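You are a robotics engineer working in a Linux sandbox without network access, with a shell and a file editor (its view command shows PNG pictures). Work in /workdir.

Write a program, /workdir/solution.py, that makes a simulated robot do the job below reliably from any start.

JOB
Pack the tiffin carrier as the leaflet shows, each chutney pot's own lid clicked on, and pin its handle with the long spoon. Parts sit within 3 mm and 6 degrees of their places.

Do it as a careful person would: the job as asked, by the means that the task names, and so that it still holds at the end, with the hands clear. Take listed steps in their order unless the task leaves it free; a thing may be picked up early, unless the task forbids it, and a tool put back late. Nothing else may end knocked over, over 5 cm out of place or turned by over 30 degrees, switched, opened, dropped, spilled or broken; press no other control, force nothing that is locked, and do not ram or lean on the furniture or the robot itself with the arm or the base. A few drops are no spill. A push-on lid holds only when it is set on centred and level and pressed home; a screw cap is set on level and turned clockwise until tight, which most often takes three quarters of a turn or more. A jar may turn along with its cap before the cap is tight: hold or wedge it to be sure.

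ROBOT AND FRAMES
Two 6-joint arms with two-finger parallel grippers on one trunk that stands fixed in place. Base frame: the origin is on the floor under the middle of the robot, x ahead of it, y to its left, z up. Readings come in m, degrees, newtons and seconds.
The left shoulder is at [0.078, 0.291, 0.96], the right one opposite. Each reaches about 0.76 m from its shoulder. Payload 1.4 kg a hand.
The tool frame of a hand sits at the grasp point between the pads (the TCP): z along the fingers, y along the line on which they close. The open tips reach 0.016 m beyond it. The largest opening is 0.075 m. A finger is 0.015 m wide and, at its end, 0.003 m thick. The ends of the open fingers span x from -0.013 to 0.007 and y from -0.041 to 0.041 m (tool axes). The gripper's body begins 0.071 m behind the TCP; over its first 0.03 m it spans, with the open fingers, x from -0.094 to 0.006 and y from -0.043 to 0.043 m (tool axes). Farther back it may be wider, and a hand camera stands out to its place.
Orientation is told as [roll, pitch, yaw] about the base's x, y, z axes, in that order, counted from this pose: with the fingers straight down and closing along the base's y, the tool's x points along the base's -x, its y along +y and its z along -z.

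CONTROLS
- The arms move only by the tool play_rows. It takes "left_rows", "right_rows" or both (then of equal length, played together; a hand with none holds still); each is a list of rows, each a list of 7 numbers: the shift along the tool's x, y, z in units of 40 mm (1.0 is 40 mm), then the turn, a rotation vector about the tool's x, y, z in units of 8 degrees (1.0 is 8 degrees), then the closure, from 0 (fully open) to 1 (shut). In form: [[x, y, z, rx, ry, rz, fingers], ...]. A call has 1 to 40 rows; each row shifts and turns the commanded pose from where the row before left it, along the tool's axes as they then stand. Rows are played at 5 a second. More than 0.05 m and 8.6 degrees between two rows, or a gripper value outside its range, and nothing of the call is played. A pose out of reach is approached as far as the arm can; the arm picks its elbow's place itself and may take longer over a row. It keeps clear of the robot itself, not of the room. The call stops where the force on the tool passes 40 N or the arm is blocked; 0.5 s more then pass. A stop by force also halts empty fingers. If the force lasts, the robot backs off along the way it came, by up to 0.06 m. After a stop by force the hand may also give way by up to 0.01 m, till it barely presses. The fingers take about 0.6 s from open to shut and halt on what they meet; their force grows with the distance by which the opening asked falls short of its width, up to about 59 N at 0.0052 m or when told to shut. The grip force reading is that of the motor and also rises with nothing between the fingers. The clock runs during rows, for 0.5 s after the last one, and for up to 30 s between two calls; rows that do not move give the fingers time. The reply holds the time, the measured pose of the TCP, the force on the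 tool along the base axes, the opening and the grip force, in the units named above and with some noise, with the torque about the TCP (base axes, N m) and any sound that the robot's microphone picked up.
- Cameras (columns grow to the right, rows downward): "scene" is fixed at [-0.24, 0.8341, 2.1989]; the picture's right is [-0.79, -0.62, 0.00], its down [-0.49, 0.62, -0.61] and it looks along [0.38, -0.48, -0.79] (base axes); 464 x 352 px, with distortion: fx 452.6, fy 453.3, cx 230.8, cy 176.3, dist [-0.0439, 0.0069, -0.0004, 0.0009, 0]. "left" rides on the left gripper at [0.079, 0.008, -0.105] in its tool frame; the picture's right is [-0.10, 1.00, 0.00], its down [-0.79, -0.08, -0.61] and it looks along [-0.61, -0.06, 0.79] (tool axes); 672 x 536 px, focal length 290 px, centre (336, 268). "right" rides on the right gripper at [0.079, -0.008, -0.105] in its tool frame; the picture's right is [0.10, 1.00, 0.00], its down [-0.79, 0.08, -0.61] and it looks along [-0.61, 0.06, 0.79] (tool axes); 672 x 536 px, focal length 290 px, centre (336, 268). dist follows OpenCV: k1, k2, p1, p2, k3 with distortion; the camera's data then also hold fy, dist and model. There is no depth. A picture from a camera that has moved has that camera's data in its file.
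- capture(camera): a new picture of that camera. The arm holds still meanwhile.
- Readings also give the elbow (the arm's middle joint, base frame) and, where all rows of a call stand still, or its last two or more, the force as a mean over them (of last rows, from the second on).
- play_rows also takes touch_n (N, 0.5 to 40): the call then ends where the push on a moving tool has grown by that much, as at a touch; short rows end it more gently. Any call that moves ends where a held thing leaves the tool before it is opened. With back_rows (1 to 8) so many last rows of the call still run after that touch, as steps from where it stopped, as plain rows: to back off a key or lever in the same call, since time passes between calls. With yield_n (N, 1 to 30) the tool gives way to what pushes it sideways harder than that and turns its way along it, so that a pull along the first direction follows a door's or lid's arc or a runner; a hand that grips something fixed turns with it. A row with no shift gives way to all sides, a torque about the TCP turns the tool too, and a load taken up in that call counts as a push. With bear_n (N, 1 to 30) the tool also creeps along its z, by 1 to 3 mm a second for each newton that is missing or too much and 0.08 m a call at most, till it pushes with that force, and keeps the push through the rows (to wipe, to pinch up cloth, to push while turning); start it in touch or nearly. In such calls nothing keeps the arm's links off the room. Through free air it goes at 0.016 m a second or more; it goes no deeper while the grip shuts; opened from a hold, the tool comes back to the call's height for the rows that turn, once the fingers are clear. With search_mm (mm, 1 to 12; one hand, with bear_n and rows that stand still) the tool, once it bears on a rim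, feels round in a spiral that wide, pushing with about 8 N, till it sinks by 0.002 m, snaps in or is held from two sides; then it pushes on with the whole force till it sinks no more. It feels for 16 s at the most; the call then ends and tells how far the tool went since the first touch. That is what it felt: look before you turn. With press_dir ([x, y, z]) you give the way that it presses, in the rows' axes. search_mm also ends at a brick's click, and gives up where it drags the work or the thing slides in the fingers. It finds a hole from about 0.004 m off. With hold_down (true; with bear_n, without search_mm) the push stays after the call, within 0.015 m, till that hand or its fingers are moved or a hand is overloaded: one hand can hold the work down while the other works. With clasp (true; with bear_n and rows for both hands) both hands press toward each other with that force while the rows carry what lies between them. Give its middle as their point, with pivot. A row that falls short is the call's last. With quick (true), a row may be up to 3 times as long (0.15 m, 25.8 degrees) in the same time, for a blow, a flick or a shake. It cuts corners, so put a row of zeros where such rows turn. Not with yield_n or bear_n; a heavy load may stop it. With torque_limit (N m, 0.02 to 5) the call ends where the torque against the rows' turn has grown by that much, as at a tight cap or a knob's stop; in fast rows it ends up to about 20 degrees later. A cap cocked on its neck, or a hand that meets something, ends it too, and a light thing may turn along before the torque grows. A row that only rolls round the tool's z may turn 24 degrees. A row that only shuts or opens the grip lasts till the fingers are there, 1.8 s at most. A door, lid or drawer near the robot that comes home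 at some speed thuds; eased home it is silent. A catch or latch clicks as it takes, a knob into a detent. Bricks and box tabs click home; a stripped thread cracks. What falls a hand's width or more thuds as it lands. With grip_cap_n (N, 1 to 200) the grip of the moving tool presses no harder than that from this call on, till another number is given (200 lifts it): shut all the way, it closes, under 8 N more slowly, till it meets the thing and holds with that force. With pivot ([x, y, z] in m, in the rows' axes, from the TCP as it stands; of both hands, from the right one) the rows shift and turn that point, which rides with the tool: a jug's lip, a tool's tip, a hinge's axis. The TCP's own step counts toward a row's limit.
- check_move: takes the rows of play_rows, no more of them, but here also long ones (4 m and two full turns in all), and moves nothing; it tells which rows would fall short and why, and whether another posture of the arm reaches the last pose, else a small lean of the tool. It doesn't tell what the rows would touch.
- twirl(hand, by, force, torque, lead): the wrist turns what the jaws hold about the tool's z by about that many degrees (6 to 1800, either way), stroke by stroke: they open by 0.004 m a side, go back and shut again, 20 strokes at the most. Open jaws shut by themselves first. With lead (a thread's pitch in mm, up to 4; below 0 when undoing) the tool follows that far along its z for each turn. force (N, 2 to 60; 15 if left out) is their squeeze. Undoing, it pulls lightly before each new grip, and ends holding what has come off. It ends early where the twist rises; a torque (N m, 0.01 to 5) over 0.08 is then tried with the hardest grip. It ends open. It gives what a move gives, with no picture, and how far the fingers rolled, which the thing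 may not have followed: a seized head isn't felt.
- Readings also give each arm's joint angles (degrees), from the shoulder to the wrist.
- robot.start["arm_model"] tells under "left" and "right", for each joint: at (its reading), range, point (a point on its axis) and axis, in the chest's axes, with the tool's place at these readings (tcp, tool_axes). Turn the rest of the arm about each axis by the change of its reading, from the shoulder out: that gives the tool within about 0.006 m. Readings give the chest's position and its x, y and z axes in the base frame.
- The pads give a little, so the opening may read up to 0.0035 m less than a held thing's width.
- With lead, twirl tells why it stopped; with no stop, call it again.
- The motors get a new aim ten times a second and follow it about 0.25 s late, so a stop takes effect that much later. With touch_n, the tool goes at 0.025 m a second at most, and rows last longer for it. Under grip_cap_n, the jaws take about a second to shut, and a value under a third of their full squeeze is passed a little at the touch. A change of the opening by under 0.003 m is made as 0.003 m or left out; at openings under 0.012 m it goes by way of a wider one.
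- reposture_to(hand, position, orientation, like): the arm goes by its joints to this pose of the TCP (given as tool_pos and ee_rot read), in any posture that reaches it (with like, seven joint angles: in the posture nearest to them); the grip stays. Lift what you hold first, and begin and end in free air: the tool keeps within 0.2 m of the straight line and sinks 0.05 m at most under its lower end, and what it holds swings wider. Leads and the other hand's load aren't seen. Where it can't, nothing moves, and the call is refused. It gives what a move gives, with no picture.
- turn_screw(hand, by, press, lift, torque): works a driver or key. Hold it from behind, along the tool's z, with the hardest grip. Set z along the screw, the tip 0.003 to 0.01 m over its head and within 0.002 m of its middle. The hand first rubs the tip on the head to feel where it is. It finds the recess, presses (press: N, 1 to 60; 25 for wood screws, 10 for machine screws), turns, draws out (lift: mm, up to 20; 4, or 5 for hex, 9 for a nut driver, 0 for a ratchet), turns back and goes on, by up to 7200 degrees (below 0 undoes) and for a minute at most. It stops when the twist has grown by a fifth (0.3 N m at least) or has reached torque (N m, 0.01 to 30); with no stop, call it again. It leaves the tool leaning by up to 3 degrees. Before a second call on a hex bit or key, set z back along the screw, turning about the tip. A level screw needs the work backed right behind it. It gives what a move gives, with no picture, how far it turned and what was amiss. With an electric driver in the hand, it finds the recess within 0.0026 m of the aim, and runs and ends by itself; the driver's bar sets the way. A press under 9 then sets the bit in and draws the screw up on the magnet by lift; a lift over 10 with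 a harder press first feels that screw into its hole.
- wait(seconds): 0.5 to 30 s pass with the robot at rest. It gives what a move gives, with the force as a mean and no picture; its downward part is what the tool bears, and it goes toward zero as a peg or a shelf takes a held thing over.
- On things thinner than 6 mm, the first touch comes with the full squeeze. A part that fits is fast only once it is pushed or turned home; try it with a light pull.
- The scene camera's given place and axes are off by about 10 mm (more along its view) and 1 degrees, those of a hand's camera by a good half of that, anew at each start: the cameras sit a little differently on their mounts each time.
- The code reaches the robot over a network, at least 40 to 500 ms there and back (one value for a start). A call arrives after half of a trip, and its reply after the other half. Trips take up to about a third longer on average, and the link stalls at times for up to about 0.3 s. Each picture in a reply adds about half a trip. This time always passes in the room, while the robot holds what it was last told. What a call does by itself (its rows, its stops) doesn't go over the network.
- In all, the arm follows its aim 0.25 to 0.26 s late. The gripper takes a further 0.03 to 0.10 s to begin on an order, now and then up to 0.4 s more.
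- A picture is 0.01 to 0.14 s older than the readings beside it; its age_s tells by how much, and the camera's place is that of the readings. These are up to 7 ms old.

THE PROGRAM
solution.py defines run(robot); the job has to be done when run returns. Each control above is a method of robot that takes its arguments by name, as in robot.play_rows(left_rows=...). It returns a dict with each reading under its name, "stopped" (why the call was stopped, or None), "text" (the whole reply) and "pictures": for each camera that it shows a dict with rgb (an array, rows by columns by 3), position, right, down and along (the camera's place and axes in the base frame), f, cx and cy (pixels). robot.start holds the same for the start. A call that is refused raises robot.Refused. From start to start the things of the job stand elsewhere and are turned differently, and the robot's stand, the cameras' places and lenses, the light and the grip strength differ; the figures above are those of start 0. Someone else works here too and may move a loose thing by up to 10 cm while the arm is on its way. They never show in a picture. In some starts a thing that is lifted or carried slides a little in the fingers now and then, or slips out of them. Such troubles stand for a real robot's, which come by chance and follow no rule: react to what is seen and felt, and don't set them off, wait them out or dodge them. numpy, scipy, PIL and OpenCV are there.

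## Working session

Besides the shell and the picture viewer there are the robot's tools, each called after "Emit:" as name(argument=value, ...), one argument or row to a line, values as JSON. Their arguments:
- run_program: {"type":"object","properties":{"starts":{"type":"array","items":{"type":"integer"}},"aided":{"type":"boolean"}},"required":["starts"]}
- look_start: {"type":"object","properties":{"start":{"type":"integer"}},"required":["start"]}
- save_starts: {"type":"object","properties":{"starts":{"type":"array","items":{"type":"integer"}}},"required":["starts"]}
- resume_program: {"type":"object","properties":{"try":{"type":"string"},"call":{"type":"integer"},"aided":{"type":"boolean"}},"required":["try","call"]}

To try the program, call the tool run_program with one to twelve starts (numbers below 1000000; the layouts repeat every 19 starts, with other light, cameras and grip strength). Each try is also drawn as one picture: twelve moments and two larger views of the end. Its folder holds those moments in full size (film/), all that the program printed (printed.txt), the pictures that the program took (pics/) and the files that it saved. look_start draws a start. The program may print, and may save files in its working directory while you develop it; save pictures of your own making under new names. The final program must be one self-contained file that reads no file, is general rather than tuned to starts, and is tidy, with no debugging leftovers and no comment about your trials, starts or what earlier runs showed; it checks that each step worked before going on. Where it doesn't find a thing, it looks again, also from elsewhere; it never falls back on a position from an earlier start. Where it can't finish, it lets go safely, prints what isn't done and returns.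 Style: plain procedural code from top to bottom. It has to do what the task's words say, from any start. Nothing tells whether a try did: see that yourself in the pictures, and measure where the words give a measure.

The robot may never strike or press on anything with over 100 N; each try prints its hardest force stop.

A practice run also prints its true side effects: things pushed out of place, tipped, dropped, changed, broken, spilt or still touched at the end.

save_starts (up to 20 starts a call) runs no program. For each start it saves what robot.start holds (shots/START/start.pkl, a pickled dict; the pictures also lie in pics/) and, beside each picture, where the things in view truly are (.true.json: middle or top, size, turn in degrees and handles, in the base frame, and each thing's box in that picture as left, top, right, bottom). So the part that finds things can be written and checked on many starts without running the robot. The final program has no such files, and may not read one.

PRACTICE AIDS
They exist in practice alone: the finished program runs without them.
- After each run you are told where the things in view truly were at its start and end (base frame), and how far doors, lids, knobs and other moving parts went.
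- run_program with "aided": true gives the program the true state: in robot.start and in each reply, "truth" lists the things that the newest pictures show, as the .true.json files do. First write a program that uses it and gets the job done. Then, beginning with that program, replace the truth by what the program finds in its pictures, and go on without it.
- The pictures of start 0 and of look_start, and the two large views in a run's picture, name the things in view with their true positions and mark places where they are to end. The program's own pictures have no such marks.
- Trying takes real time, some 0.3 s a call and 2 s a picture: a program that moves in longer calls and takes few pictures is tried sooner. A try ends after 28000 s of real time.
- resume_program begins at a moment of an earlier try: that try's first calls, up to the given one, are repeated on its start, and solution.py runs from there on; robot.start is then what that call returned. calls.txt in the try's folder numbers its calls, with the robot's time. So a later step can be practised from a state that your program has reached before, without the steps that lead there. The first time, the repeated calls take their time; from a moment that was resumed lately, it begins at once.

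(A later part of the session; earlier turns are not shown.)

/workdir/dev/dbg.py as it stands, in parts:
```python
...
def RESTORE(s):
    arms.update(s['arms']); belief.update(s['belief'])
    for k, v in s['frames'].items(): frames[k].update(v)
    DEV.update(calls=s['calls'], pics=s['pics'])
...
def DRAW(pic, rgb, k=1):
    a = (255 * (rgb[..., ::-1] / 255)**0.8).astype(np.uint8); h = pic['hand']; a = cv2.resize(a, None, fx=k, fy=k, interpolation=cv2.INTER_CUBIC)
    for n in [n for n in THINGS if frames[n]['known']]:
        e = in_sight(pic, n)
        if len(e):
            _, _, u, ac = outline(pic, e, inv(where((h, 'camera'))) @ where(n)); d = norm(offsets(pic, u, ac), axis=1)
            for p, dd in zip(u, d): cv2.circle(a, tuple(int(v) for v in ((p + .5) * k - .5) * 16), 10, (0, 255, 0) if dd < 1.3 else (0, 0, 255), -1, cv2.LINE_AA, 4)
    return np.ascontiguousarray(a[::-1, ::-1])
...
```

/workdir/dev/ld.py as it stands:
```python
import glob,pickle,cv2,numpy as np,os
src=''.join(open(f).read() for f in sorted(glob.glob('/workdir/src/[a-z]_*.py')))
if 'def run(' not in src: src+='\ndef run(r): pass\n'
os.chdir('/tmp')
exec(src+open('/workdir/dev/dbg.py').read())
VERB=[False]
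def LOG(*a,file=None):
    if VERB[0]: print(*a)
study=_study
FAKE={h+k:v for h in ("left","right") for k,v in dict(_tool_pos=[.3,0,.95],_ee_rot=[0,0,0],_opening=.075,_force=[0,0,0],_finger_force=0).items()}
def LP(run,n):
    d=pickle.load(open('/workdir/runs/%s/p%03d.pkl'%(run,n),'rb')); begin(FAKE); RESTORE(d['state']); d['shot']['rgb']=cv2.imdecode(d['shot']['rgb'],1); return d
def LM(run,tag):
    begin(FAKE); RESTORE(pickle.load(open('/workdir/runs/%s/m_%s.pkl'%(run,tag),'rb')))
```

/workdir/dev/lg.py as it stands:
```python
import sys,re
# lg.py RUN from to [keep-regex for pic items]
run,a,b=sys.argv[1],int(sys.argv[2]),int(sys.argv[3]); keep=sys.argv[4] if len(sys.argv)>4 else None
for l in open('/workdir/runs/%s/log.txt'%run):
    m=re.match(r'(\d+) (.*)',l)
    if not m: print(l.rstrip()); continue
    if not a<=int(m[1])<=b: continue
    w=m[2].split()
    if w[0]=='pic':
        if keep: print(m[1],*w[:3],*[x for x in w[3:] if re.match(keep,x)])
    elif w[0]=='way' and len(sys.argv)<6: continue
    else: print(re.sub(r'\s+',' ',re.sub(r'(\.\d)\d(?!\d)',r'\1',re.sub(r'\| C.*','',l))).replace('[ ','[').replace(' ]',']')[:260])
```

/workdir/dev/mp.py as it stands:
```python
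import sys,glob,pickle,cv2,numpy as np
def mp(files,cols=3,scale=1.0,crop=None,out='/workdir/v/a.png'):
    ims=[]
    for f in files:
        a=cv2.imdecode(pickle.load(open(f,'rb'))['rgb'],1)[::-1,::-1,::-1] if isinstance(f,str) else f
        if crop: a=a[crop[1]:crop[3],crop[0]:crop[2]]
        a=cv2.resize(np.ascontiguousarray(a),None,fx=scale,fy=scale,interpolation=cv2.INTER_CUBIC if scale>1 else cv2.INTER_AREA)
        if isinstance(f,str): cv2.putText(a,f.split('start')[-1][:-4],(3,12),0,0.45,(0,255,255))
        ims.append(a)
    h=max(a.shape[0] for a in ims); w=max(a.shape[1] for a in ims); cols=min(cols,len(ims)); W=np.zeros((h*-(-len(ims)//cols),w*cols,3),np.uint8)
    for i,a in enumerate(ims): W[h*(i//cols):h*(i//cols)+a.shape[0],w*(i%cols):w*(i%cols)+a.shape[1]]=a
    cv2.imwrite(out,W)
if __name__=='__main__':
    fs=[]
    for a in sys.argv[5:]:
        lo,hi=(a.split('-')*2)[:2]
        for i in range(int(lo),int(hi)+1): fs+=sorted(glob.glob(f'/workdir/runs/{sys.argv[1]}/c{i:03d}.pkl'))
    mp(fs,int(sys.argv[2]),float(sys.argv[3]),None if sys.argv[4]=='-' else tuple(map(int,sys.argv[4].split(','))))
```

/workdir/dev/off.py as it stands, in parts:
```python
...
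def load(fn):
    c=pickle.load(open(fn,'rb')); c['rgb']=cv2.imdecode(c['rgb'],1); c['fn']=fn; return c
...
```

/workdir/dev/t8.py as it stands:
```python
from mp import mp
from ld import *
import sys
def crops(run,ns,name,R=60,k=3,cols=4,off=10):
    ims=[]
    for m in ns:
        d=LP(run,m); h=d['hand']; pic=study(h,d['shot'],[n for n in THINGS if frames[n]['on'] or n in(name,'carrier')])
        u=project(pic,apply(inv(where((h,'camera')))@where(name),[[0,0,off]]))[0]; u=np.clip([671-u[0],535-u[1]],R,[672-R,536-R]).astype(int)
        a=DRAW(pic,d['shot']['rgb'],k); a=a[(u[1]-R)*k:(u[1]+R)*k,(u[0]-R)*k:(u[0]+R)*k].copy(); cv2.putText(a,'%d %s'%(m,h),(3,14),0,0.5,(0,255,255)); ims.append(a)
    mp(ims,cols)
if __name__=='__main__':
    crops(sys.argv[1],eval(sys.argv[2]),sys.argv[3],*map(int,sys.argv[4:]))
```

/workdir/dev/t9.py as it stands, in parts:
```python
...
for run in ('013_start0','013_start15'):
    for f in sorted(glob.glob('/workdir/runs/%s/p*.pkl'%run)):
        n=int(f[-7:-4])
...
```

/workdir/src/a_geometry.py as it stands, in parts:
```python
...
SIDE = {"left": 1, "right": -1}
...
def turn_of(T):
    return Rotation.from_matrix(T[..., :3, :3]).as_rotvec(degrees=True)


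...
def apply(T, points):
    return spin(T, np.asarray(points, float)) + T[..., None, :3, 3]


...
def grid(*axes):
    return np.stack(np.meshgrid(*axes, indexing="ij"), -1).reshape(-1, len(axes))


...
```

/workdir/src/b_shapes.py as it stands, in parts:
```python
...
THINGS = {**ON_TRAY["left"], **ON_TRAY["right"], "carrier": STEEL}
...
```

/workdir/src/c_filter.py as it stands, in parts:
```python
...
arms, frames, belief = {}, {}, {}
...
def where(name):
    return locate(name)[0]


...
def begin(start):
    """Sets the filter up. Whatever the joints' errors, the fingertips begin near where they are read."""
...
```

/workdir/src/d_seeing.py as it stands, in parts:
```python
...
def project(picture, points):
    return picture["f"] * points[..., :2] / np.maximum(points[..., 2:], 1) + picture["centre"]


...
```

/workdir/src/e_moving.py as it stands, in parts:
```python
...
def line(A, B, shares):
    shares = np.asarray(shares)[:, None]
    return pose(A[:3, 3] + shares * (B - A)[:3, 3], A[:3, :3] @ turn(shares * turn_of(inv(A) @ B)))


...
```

View /workdir/v/a.png

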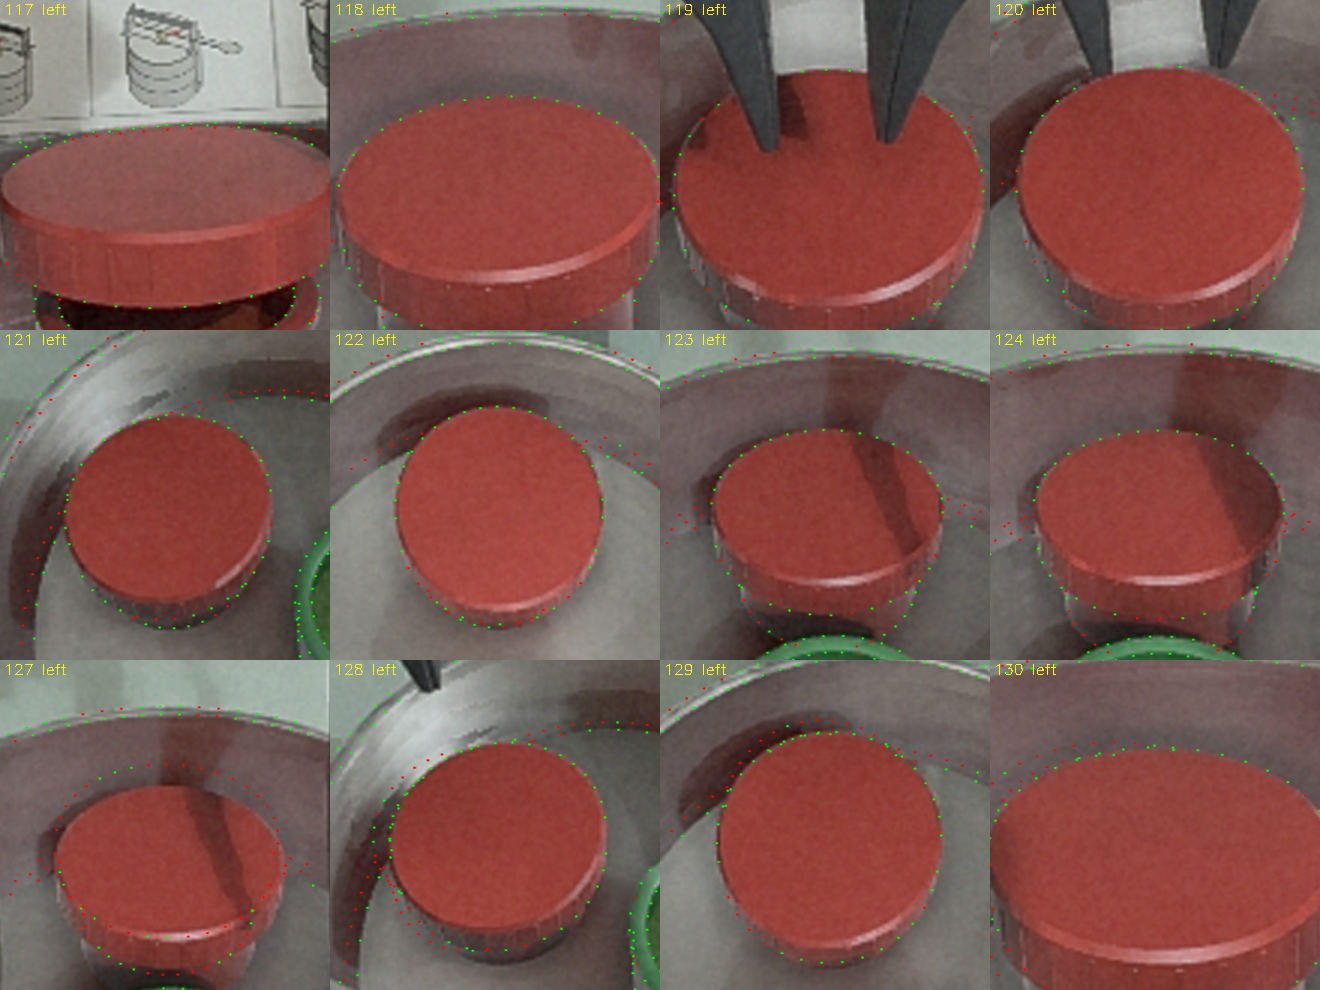

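```bash
cd /workdir/dev; python3 lg.py 019_start9 280 366 'repo|reca' | grep -vE "travel|release|=====|press|grip left" | cut -c1-110 | head -48
```

```text
280 MOVED red cap 0.4 1 
280 MOVED red pot 0.5 1 
280 pic 108 left reca:0.61:3.4:10 repo:0.75:0.5:9
284 pic 109 left reca:0.57:2.3:6 repo:0.74:0.4:3
296 settle left 11 [2.0 -2.0 2.1] [-0.4 -0.6 0.3] 
308 MOVED red cap 0.2 1 
308 MOVED red pot 0.1 1 
308 pic 110 left reca:0.53:2.9:10 repo:0.56:1.4:9
310 MOVED red cap 0.4 1 
310 pic 111 left reca:0.61:1.7:8
312 pic 112 left reca:0.62:1.2:3
312 CHECK inspected fiti true(1.0 -0.2 41.0 t0) mine(0.9 0.6 42.0 t0.0) repo true(-7.5 21.6 45.0 t0) mine(-2.1
312 STEP red cap 2 
312 grip plan red cap left style/gap,spare x2 [0. 25. 0. 2.2 57.1 5.4 47.9] 
315 MOVED red pot 0.1 1 
315 pic 113 left reca:0.47:1.3:4 repo:0.64:3.9:8
317 MOVED red cap 0.1 3 
317 pic 114 left reca:0.54:1.7:27 repo:0.77:2.0:4
321 settle left 4 [0.7 -0.5 -0.8] [-0.0 -0.1 0.1] 
323 MOVED red pot 0.4 1 
323 pic 115 left reca:0.26:2.5:9 repo:0.73:1.0:12
326 settle left 3 [-0.7 -0.0 -0.9] [0.0 0.1 0.0] 
327 in hand red cap [-0.8 -0. -0.5] [-0.0 -0.0 0.0] 
330 MOVED red pot 0.4 1 
330 pic 116 left reca:0.32:1.5:5 repo:0.72:1.2:12
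337 settle left 7 [0.6 0.0 0.3 0.6 0.0 0.3] [0.0 -0.1 0.0] 
338 CHECK lined up reca NOTRUTH mine(-2.1 19.3 74.1) 
339 lag 4.7 [0. 0. 3.] [0.6 0.1 4.6] 
341 MOVED red pot 0.4 1 
341 pic 117 left reca:0.42:2.2:5 repo:0.68:1.0:12
346 settle left 5 [-0.7 0.1 -0.0 -0.7 0.1 -0.0] [-0.0 0.1 -0.1] 
347 CHECK lined up reca NOTRUTH mine(-1.0 15.7 73.6) 
348 lag 4.3 [0. 0. 3.] [1.9 -0.4 4.2] 
350 MOVED red pot 0.4 1 
350 pic 118 left reca:0.42:2.2:5 repo:0.63:1.1:12
351 settle left 1 [-0.4 0.2 -0.8 -0.4 0.2 -0.8] [0.1 0.1 -0.0] 
352 CHECK lined up reca NOTRUTH mine(1.0 13.4 72.9) 
353 lag 4.1 [0. 0. 3.] [1.5 -0.4 4.0] 
355 MOVED red pot 0.3 1 
355 pic 119 left reca:0.46:1.9:5 repo:0.6:1.2:12
360 settle left 5 [-0.6 0.1 -0.2 -0.6 0.1 -0.2] [0.0 0.1 -0.1] 
361 CHECK lined up reca NOTRUTH mine(4.5 12.1 73.3) 
362 lag 4.8 [0. 0. 3.] [2.8 -0.7 4.7] 
363 MISHAP the red cap does not go in 
363 STEP red pot 2 
```

```bash
cd /workdir/dev; python3 lg.py 019_start9 250 280 'repo|reca' | grep -vE "travel|release|=====|press" | cut -c1-110 | tail -n 15; python3 t8.py 019_start9 "(105,106,107,108,109,110,112,116)" "red cap" 80 2
```

```text
266 settle left 0 [0.0 -0.0 0.6] [-0.2 0.0 0.2] 
267 grip left 0.0 8 -> 51.2 7.8 
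269 pic 105 left reca:0.84:0.7:5
269 in hand red cap [1.0 0.0 0.2] [0.1 0.3 0.2] 
271 pic 106 left reca:0.85:0.4:4 repo:0.8:0.8:2
271 CHECK top reca NOTRUTH mine(0.3 29.6 107.6) 
273 pic 107 left reca:0.76:0.9:3 repo:0.73:0.3:2
274 settle left 1 [-0.1 -0.3 -0.5 -0.1 -0.3 -0.5] [0.0 -0.0 0.2] 
275 CHECK lined up reca NOTRUTH mine(0.0 29.7 73.3) 
276 lag 1.4 [0. 0. 3.] [0.5 -0.2 1.4] 
277 grip left 53.7 200 -> 54.1 0.2 
278 CHECK opened reca NOTRUTH mine(-0.2 29.5 64.9) 
280 MOVED red cap 0.4 1 
280 MOVED red pot 0.5 1 
280 pic 108 left reca:0.61:3.4:10 repo:0.75:0.5:9
```

View /workdir/v/a.png

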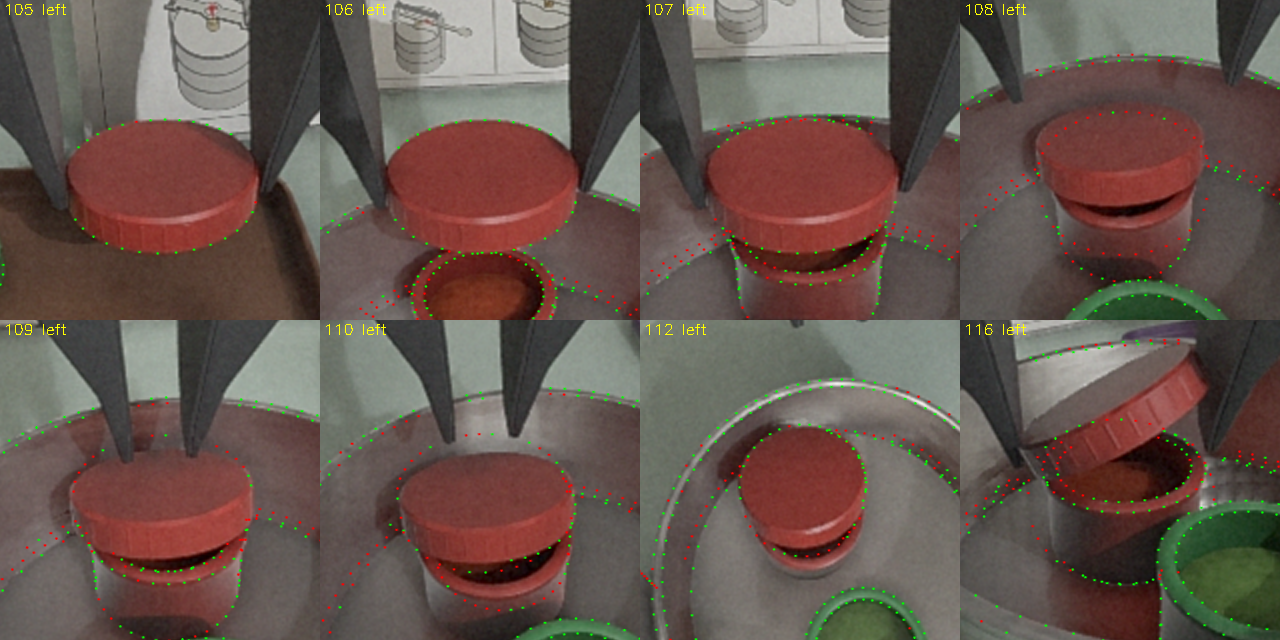

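```bash
cd /workdir/dev; for s in 4:690:745 12:635:770 14:555:600 3:680:750 18:730:800; do IFS=: read a b c <<< "$s"; echo "## $a"; python3 lg.py 019_start$a $b $c | grep -E "spo|lag|MISHAP|settle right [4-9]" | grep -vE "release|STEP|=====" | sed 's/CHECK //; s/lined up //' | cut -c1-90 | head -17; done
```

```text
## 4
691 lag -0.1 [0. 0. 1.] [0.3 0.3 -0.1] 
697 grip plan spoon right style/gap,spare x2 [180. 15. 0. 50. 10.4 9.2 20.3] 
706 in hand spoon [-0.5 0.0 -1.1] [0.1 -0.5 0.3] 
709 MOVED spoon 0.7 1 
710 top spo true(208.0 0.2 147.8 t2) mine(207.2 0.9 148.0 t0.9) 
716 spo true(186.7 -0.8 147.8 t2) mine(186.1 0.2 147.8 t0.0) 
717 lag 3.6 [159. 0. 0.] [0.7 -3.4 -0.2] 
722 spo true(186.7 -0.9 147.8 t2) mine(186.3 -0.0 148.3 t0.2) 
723 lag 3.4 [159. 0. 0.] [1.4 -3.2 -0.2] 
730 spo true(186.7 -0.9 147.8 t3) mine(186.1 -0.7 147.9 t0.0) 
731 lag 3.6 [159. 0. 0.] [0.1 -3.5 -0.2] 
733 MOVED spoon 0.7 1 
740 settle right 6 [0. -0.0 0.0 0.0 -0.0 0.2] [-0.0 -0. 0.0] 
741 spo true(186.7 -0.9 147.8 t5) mine(185.9 0.0 148.4 t0.0) 
742 lag 3.6 [159. 0. 0.] [0.3 -3.6 0.4] 
743 MISHAP the spoon does not go in 
## 12
639 in hand spoon [-0.3 0.0 -0.5] [-0.4 -0.1 -0.0] 
643 top spo true(208.5 -1.2 144.8 t1) mine(208.4 0.2 145.7 t1.2) 
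650 spo true(185.3 -0.5 146.8 t1) mine(185.3 -0.4 147.9 t0.0) 
651 lag 4.2 [159. 0. 0.] [0.2 -4.2 -0.1] 
657 spo true(185.4 0.5 146.8 t1) mine(185.5 0.3 148.1 t0.1) 
658 lag 4.4 [159. 0. 0.] [-0.5 -4.5 0.7] 
666 settle right 5 [0.7 0.7 -0.0 0.5 0.7 -0.5] [0.1 -0.1 -0.0] 
667 spo true(184.3 -0.4 146.8 t2) mine(185.2 0.7 147.9 t0.2) 
668 lag 4.5 [159. 0. 0.] [1.2 -4.3 0.3] 
673 spo true(185.3 -0.6 146.8 t2) mine(185.7 0.2 148.2 t0.1) 
674 lag 4.5 [159. 0. 0.] [0.3 -4.5 0.5] 
675 MISHAP the spoon does not go in 
681 top spo true(261.5 -61.5 44.8 t2) mine(263.1 -59.8 46.4 t0.7) 
686 opened spo true(260.9 -65.5 3.8 t0) mine(262.1 -60.8 4.2 t0.3) 
687 grip plan spoon right style/gap,spare x2 [180. 20. 0. 50. 21.3 13. 20.9] 
696 MISHAP something is in the right hand's way 
697 grip plan spoon right style/gap,spare x2 [180. 20. 0. 50. 21. 13. 20.8] 
## 14
563 in hand spoon [-0.7 0.1 -0.5] [0.3 0.0 0.4] 
567 top spo true(208.6 -1.3 149.8 t1) mine(208.4 1.1 149.5 t0.7) 
572 spo true(185.1 -2.4 147.8 t0) mine(185.5 0.0 148.1 t0.1) 
573 lag -0.2 [159. 0. 0.] [0.1 0.2 0.3] 
577 spo true(177.2 -1.3 147.8 t1) mine(176.6 0.4 148.0 t0.1) 
578 lag -0.6 [151. 0. 0.] [-0.4 0.4 0.3] 
584 spo true(170.2 -1.1 147.8 t1) mine(169.7 0.5 148.7 t0.2) 
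586 lag 12.4 [30.5 0. 0.] [2.5 -12.1 -0.8] 
593 MISHAP something is in the right hand's way 
598 top spo true(303.0 -73.9 41.8 t1) mine(304.1 -71.1 42.9 t0.2) 
## 3
680 in hand spoon [-0.8 0.0 -1.1] [0.4 0.2 0.5] 
684 top spo true(206.0 3.2 146.8 t0) mine(206.2 0.3 147.8 t0.5) 
691 settle right 4 [0.5 -0.6 0.3 0.5 -0.6 0.7] [-0.0 -0.1 0.] 
692 spo true(186.5 3.2 148.8 t1) mine(186.5 0.4 148.7 t0.2) 
693 lag 0.3 [159. 0. 0.] [0.6 -0.1 0.8] 
701 settle right 6 [-0.1 -0.1 -0.3 0.1 -0.0 -0.2] [-0.0 -0.0 0.0] 
702 spo true(177.1 2.1 147.8 t1) mine(177.4 -0.0 147.9 t0.1) 
703 lag -0.7 [151. 0. 0.] [1.0 0.9 0.4] 
709 spo true(167.9 2.1 147.8 t1) mine(168.9 0.2 148.0 t0.0) 
711 lag -0.9 [30.5 0. 0.] [0.1 0.9 -0.2] 
717 spo true(48.3 1.2 147.8 t1) mine(48.9 0.7 148.5 t0.2) 
718 lag 0.2 [22.5 0. 0.] [0.6 -0.0 -0.6] 
725 settle right 5 [0.8 -0.2 0.4 0.7 -0.2 0.3] [0.0 -0.1 -0.0] 
726 spo true(41.2 1.6 148.8 t1) mine(41.2 0.7 148.6 t0.2) 
727 lag -1.0 [15. 0. 0.] [0.1 1.1 -0.2] 
728 MOVED spoon 0.6 1 
734 settle right 5 [-0.2 0.2 0.1 -0.2 0.2 -0.0] [0.0 0.0 -0.0] 
## 18
730 top spo true(208.8 0.7 145.8 t1) mine(209.0 0.5 146.2 t0.7) 
739 settle right 6 [-0.9 -0.1 0.1 -0.8 -0.1 0.1] [-0.0 0.1 0.0] 
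740 spo true(186.8 -0.8 147.8 t1) mine(185.7 -0.9 148.3 t0.1) 
741 lag 3.7 [159. 0. 0.] [-0.1 -3.8 0.0] 
748 spo true(187.0 0.2 148.8 t0) mine(186.2 -0.1 148.9 t0.1) 
749 lag 0.1 [159. 0. 0.] [0.9 0.1 0.3] 
752 spo true(177.8 0.5 147.8 t1) mine(177.2 0.4 148.2 t0.3) 
753 lag -0.4 [151. 0. 0.] [0.0 0.3 1.1] 
757 spo true(169.3 -0.4 148.8 t0) mine(169.3 -0.4 148.4 t0.2) 
759 lag -1.2 [30.5 0. 0.] [-0. 1.2 0.6] 
764 spo true(49.7 0.6 147.8 t1) mine(48.6 -0.0 148.3 t0.1) 
765 lag 0.7 [22.5 0. 0.] [0.4 -0.5 0.1] 
774 settle right 7 [-1.0 0.0 -0.3 -0.6 0.1 -0.3] [-0.0 0.0 0.1] 
775 spo true(42.2 -0.6 147.8 t1) mine(40.5 -0.8 147.8 t0.0) 
776 lag -0.3 [15. 0. 0.] [-0.5 0.1 -0.4] 
782 settle right 4 [0.3 -0.3 -0.6 0.0 -0.3 -0.7] [-0. 0.1 -0.0] 
783 spo true(34.0 -0.5 146.8 t0) mine(33.7 0.1 147.5 t0.1) 
```

```bash
cd /workdir/dev; cat > t13.py <<'E'
from mp import mp
from ld import *
import sys
# t13.py name point R k cols run:n,n run:n ...
def crop(run,m,name,pt,R,k,draw=True):
    d=LP(run,m); h=d['hand']; pic=study(h,d['shot'],[n for n in THINGS if frames[n]['on'] in SIDE or n in(name,'carrier')])
    u=project(pic,apply(inv(where((h,'camera')))@where(name),[pt]))[0]; u=np.clip([671-u[0],535-u[1]],R,[672-R,536-R]).astype(int)
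    a=DRAW(pic,d['shot']['rgb'],k); a=a[(u[1]-R)*k:(u[1]+R)*k,(u[0]-R)*k:(u[0]+R)*k].copy(); cv2.putText(a,'%s %d %s'%(run[9:],m,h),(3,14),0,0.5,(0,255,255)); return a
if __name__=='__main__':
    A=sys.argv; mp([crop(s.split(':')[0],int(n),A[1],eval(A[2]),int(A[3]),int(A[4])) for s in A[6:] for n in s.split(':')[1].split(',')],int(A[5]))
E
python3 lg.py 019_start4 709 742 'spo|car|han|lid' | grep pic; python3 lg.py 019_start12 644 648 'spo|car|han|lid' | grep pic;  python3 lg.py 019_start14 586 590 'spo|car|han|lid' | grep pic
```

```text
709 pic 224 right spo:0.88:0.6:27
710 pic 225 left han:0.67:1.6:3 lid:0.64:1.4:3 spo:0.8:1.1:6
712 pic 226 right spo:0.84:0.8:5
713 pic 227 left han:0.67:0.9:1 lid:0.64:0.7:2 spo:0.77:0.7:4
719 pic 228 right spo:0.85:1.5:4
720 pic 229 left han:0.68:0.8:1 lid:0.64:0.4:2 spo:0.8:0.9:4
725 pic 230 right spo:0.85:1.6:4
726 pic 231 left han:0.7:0.3:1 lid:0.63:0.4:2 spo:0.79:0.8:3
733 pic 232 right spo:0.87:0.5:25
734 pic 233 left han:0.67:0.5:1 lid:0.6:0.8:2 spo:0.78:0.9:5
645 pic 206 right han:0.46:0.9:2 lid:0.51:1.3:2 spo:0.8:1.1:3
646 pic 207 left han:0.68:0.8:1 lid:0.66:0.6:2 spo:0.71:1.2:3
589 pic 203 right spo:0.8:0.9:3
590 pic 204 left han:0.79:0.9:1 lid:0.59:0.9:2 spo:0.77:0.9:4
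```

```bash
cd /workdir/dev; python3 t13.py spoon "(-40,0,12)" 95 4 2 019_start4:227,233,232 019_start12:207
```

```text
(no output)
```

View /workdir/v/a.png

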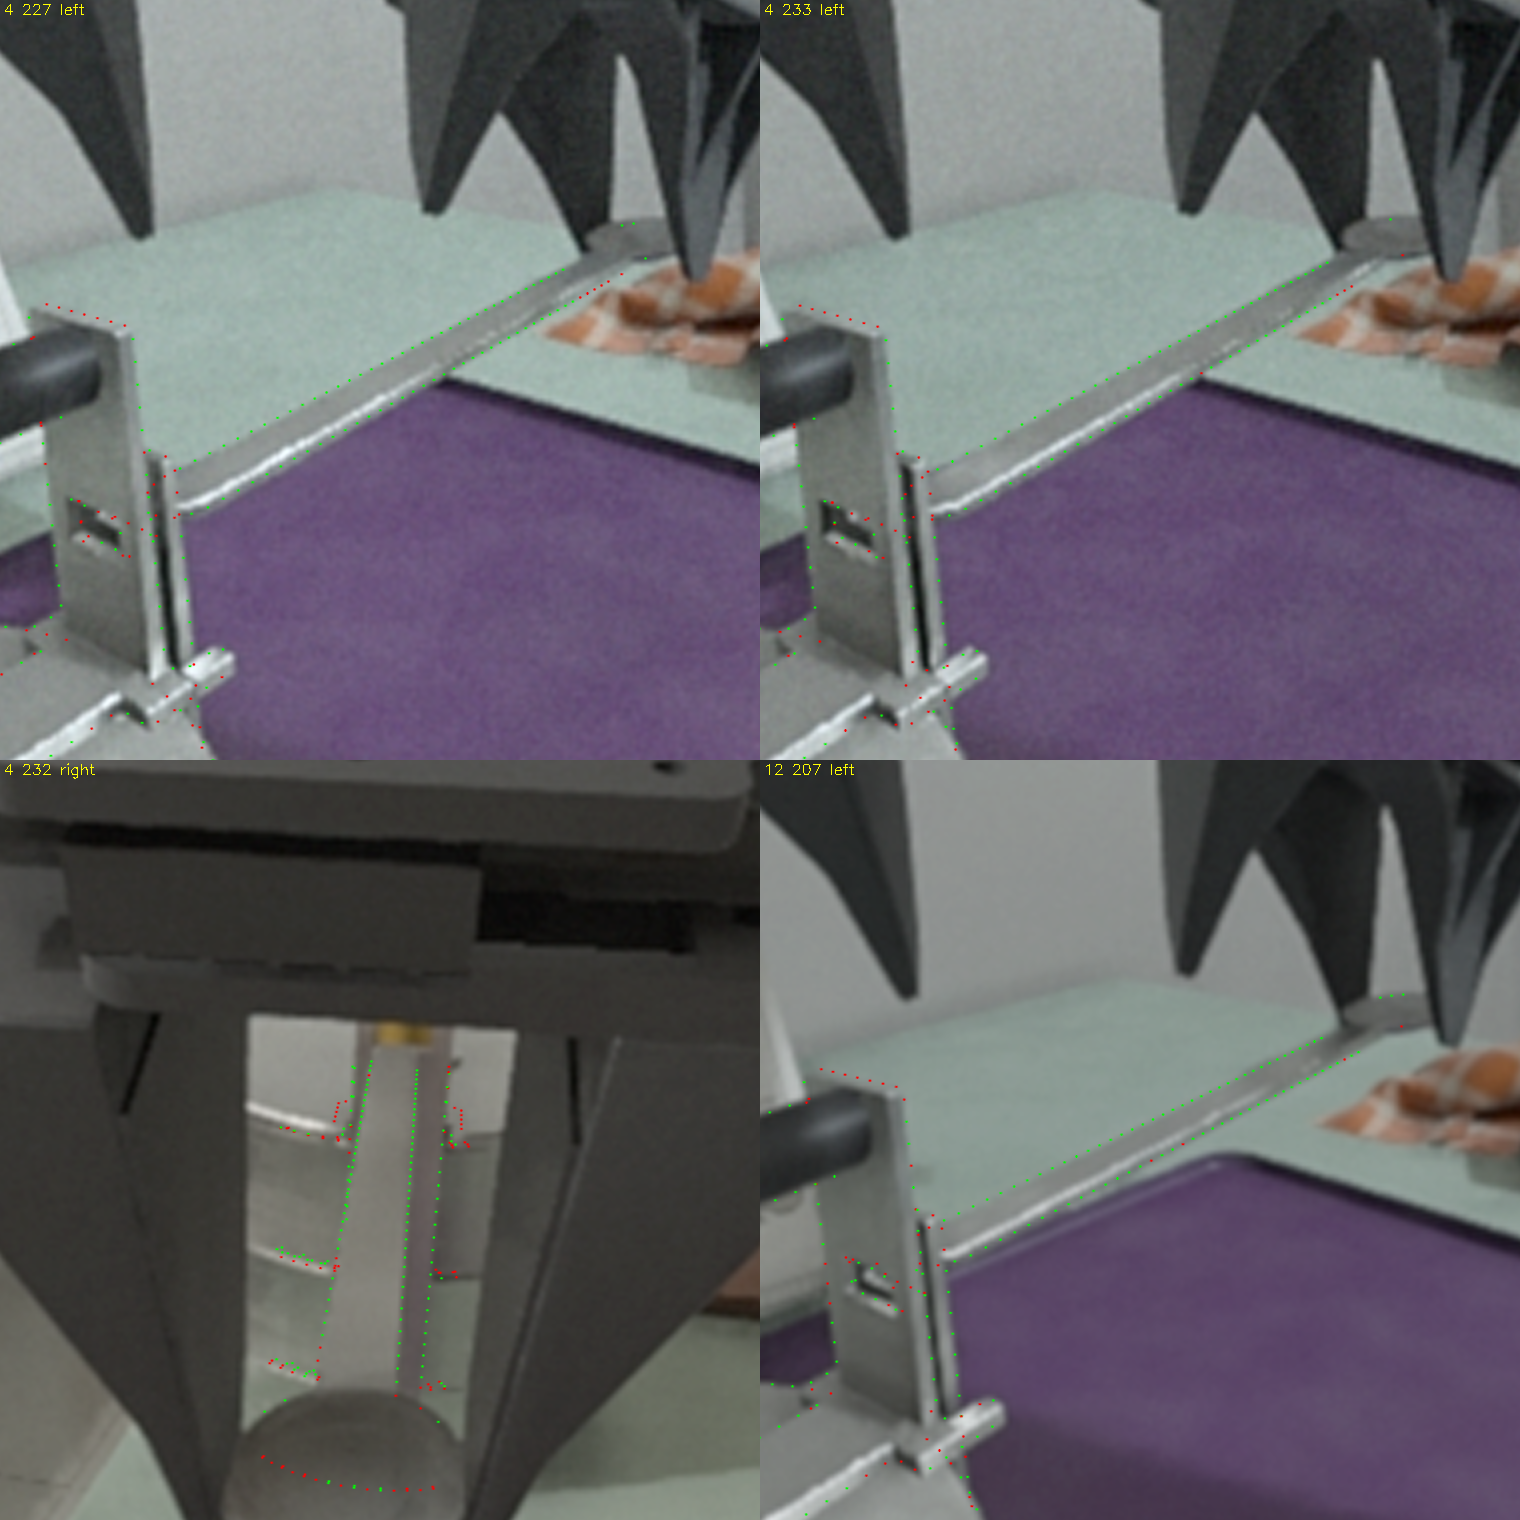

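```bash
cd /workdir/dev; cat > t14.py <<'E'
from mp import mp
from ld import *
import sys
best={}
for run in ['019_start3','019_start4','019_start18']:
    for f in sorted(glob.glob('/workdir/runs/%s/p*.pkl'%run))[36:]:
        n=int(f[-7:-4]); d=pickle.load(open(f,'rb'))
        if not frames: begin(FAKE)
        RESTORE(d['state']); C=inv(where((d['hand'],'camera')))
        for name,pt in (('carrier',(71.5,0,160.8)),('handle',(65.6,0,27))):
            for s in (1,-1):
                p=np.array(pt)*[s,1,1]; c=apply(C@where(name),[p])[0]; eye=inv(C@where(name))[:3,3]-p; cs=eye[0]*s/norm(eye)
                if c[2]>20 and abs(c[0]/c[2])<1 and -.85<c[1]/c[2]<-.1 and abs(cs)>.5: best.setdefault((name,cs>0),[]).append((norm(c)/abs(cs),run,n,tuple(p),c[2]))
ims=[]
for (name,outer),v in best.items():
    v.sort(); seen=set()
    for _,run,n,p,z in v:
        if run in seen or len(seen)>1: continue
        seen.add(run); d=LP(run,n); h=d['hand']; pic=study(h,d['shot'],['carrier'])
        # rectify on the face
        fx=p[0]+np.sign(p[0])*(1.4 if outer else -1.4); g=grid([fx],np.arange(-16,16,.1),np.arange(16,-12,-.1)+p[2]); u=project(pic,apply(inv(where((h,'camera')))@where(name),g)).reshape(320,280,2).transpose(1,0,2).astype(np.float32)
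        a=cv2.remap(d['shot']['rgb'][...,::-1],u,None,cv2.INTER_CUBIC); a=cv2.normalize(a,None,0,255,cv2.NORM_MINMAX)
        for t in range(-14,15,2): cv2.line(a,(160+t*10,157),(160+t*10,163),(0,255,0)); cv2.line(a,(157,160+t*10),(163,160+t*10),(0,255,0))
        eye=inv(where(name))@where((h,'camera')); e=eye[:3,3]-p
        cv2.putText(a,'%s %s %s %d eye %d %d %d'%(name[:3],'out' if outer else 'in',run[9:],n,abs(e[0]),e[1],e[2]),(3,14),0,0.45,(0,255,255)); ims.append(a)
mp(ims,4)
E
python3 t14.py
```

```text
(no output)
```

View /workdir/v/a.png

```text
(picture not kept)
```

```bash
cd /workdir/dev; cat > t15.py <<'E'
import pickle,sys
for run in sys.argv[1:]:
    E=pickle.load(open('/workdir/runs/%s/events.pkl'%run,'rb')); print(run); k=0
    for e in E:
        if e[0]=='check' and e[1][1]=='spoon' and e[1][0] in('lined up','inspected'):
            s=[t for t in e[2] if 'spoon' in t['name']]; c=[t for t in e[2] if 'carrier' in t['name']]; k+=1
            if s and (k<7 or e[1][0]=='inspected'): print('  ',e[1][0],{a:b for a,b in s[0].items() if a not in('name','box','size')},c[0]['yaw'] if c else '')
E
python3 t15.py 019_start4 019_start12 019_start18; grep -n "^71[4-8] " ../runs/019_start4/moves.txt | cut -c1-260
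```

```text
019_start4
   lined up {'centre': [0.424, -0.18, 0.898], 'yaw': -82.0, 'tilt': 2, 'foot_top_z': [0.893, 0.903]} -82.0
   lined up {'centre': [0.424, -0.18, 0.898], 'yaw': -82.0, 'tilt': 2, 'foot_top_z': [0.893, 0.903]} -82.0
   lined up {'centre': [0.424, -0.18, 0.898], 'yaw': -82.0, 'tilt': 3, 'foot_top_z': [0.892, 0.904]} -82.0
   lined up {'centre': [0.424, -0.18, 0.898], 'yaw': -82.0, 'tilt': 5, 'foot_top_z': [0.892, 0.905]} -82.0
   lined up {'centre': [0.425, -0.178, 0.898], 'yaw': -82.0, 'tilt': 1, 'foot_top_z': [0.892, 0.903]} -82.0
   lined up {'centre': [0.425, -0.179, 0.897], 'yaw': -82.0, 'tilt': 1, 'foot_top_z': [0.892, 0.903]} -82.0
019_start12
   lined up {'centre': [0.434, -0.143, 0.897], 'yaw': -81.0, 'tilt': 1, 'foot_top_z': [0.892, 0.902]} -81.0
   lined up {'centre': [0.435, -0.143, 0.897], 'yaw': -81.0, 'tilt': 1, 'foot_top_z': [0.892, 0.902]} -81.0
   lined up {'centre': [0.434, -0.142, 0.897], 'yaw': -81.0, 'tilt': 2, 'foot_top_z': [0.892, 0.902]} -81.0
   lined up {'centre': [0.434, -0.143, 0.897], 'yaw': -81.0, 'tilt': 2, 'foot_top_z': [0.893, 0.902]} -81.0
   lined up {'centre': [0.434, -0.141, 0.898], 'yaw': -81.0, 'tilt': 1, 'foot_top_z': [0.894, 0.902]} -81.0
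   lined up {'centre': [0.434, -0.141, 0.897], 'yaw': -81.0, 'tilt': 1, 'foot_top_z': [0.893, 0.901]} -81.0
   inspected {'centre': [0.408, 0.022, 0.897], 'yaw': -81.0, 'tilt': 0, 'foot_top_z': [0.894, 0.9]} -81.0
019_start18
   lined up {'centre': [0.45, -0.122, 0.898], 'yaw': -76.0, 'tilt': 1, 'foot_top_z': [0.893, 0.903]} -75.0
   lined up {'centre': [0.451, -0.122, 0.899], 'yaw': -76.0, 'tilt': 0, 'foot_top_z': [0.895, 0.903]} -75.0
   lined up {'centre': [0.449, -0.113, 0.898], 'yaw': -76.0, 'tilt': 1, 'foot_top_z': [0.894, 0.903]} -75.0
   lined up {'centre': [0.446, -0.105, 0.899], 'yaw': -75.0, 'tilt': 0, 'foot_top_z': [0.895, 0.903]} -75.0
   lined up {'centre': [0.417, 0.011, 0.898], 'yaw': -75.0, 'tilt': 1, 'foot_top_z': [0.894, 0.903]} -75.0
   lined up {'centre': [0.414, 0.018, 0.898], 'yaw': -75.0, 'tilt': 1, 'foot_top_z': [0.894, 0.902]} -75.0
   inspected {'centre': [0.409, 0.04, 0.897], 'yaw': -75.0, 'tilt': 0, 'foot_top_z': [0.894, 0.9]} -75.0
375:714 drive right 1 miss [ 0.09 -0.08  0.04 -0.06  0.22  0.32] way [-0.4 -0.7 -0.   0.8 -1.   1. ] sag [-0.09  0.02 -0.12 -0.02  0.02 -0.22] ld [-0.1  -0.07  0.02 -0.21] err [-0.   1.1 -0.4] F [ 1.2  0.1 -0.3] op 29.2 
376:715 drive right 1 miss [ 0.02 -0.09  0.06  0.02 -0.04  0.09] way [-0.3 -0.4  0.2 -0.3  1.   1. ] sag [-0.07  0.   -0.11 -0.04  0.07 -0.14] ld [-0.1  -0.07  0.02 -0.21] err [ 0.4 -0.2 -0.3] F [ 0.4  0.5 -0.2] op 29.2 
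377:717 drive right 4 miss [ 0.38  0.1  -0.18  0.28 -0.37  0.13] way [ 1.  -1.   1.  -1.  -0.3  1. ] sag [-0.06 -0.02 -0.09 -0.03  0.06 -0.12] ld [-0.1  -0.07  0.01 -0.21] err [ 0.7 -3.5 -0.2] F [ 0.7 -1.2 -0.4] op 29.2 
378:718 drive right 2 miss [-0.25 -0.11  0.14  0.1  -0.29 -0.43] way [-1.  1. -1.  1. -1. -1.] sag [-0.06 -0.02 -0.09 -0.03  0.06 -0.12] ld [-0.1  -0.07  0.02 -0.21] err [ 0.6  0.8 -0.1] F [-0.6  0.2 -0.2] op 29.2 
```

```bash
cd /workdir/dev; cat > t16.py <<'E'
from ld import *
import sys
run,name=sys.argv[1:3]; rec={n:d['clock'] for n,a,d in pickle.load(open('/workdir/runs/%s/rec.pkl'%run,'rb'))}; T0=None
for n in range(int(sys.argv[3]),int(sys.argv[4])):
    d=LP(run,n+1); h=frames[name]['on']
    if h not in SIDE: continue
    T=inv(where(h))@where(name); T0=T if T0 is None else T0; c=LP(run,n)['state']['calls']
    print(n,'t',max(v for k,v in rec.items() if k<c),turn_of(T@inv(T0)).round(1),end=' | ')
print()
E
python3 t16.py 019_start4 spoon 223 234;  python3 t16.py 019_start18 spoon 221 238; grep -E "in hand (first tier|second tier|lid|handle)" -B1 ../runs/019_start18/log.txt | grep pic | cut -c1-20
```

```text
223 t 1355.0 [-0.  0.  0.] | 224 t 1364.6 [ 0.1  1.2 -0.4] | 225 t 1364.6 [-0.5  1.2 -0.3] | 226 t 1369.7 [-0.4  1.2 -0.4] | 227 t 1369.7 [-0.4  1.3 -0.4] | 228 t 1376.6 [-0.4  1.3 -0.6] | 229 t 1376.6 [-0.3  1.7 -0.6] | 230 t 1382.5 [-0.2  1.7 -0.8] | 231 t 1382.5 [-0.1  2.  -0.9] | 232 t 1390.5 [ 0.3  2.9 -1.4] | 233 t 1390.5 [ 0.4  2.5 -1.4] | 
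221 t 1439.7 [-0. -0.  0.] | 222 t 1449.4 [-0.   0.4 -0. ] | 223 t 1449.4 [ 0.2  0.2 -0.1] | 224 t 1454.7 [ 0.2  0.5 -0.1] | 225 t 1454.7 [ 0.1  0.5 -0. ] | 226 t 1466.2 [ 0.   0.8 -0. ] | 227 t 1466.2 [ 0.1  0.9 -0.1] | 228 t 1473.1 [0.1 1.2 0. ] | 229 t 1473.1 [0.  1.3 0. ] | 230 t 1477.1 [-0.   1.5  0.1] | 231 t 1477.1 [0.  1.6 0. ] | 232 t 1491.8 [0.2 1.7 0. ] | 233 t 1491.8 [0.1 2.3 0. ] | 234 t 1497.8 [0.2 2.4 0.1] | 235 t 1497.8 [0.1 2.7 0.1] | 236 t 1509.0 [0.1 2.8 0.1] | 
282 pic 100 left grc
301 pic 104 left grc
509 pic 156 left set
625 pic 189 left lid
654 pic 198 right ca
```

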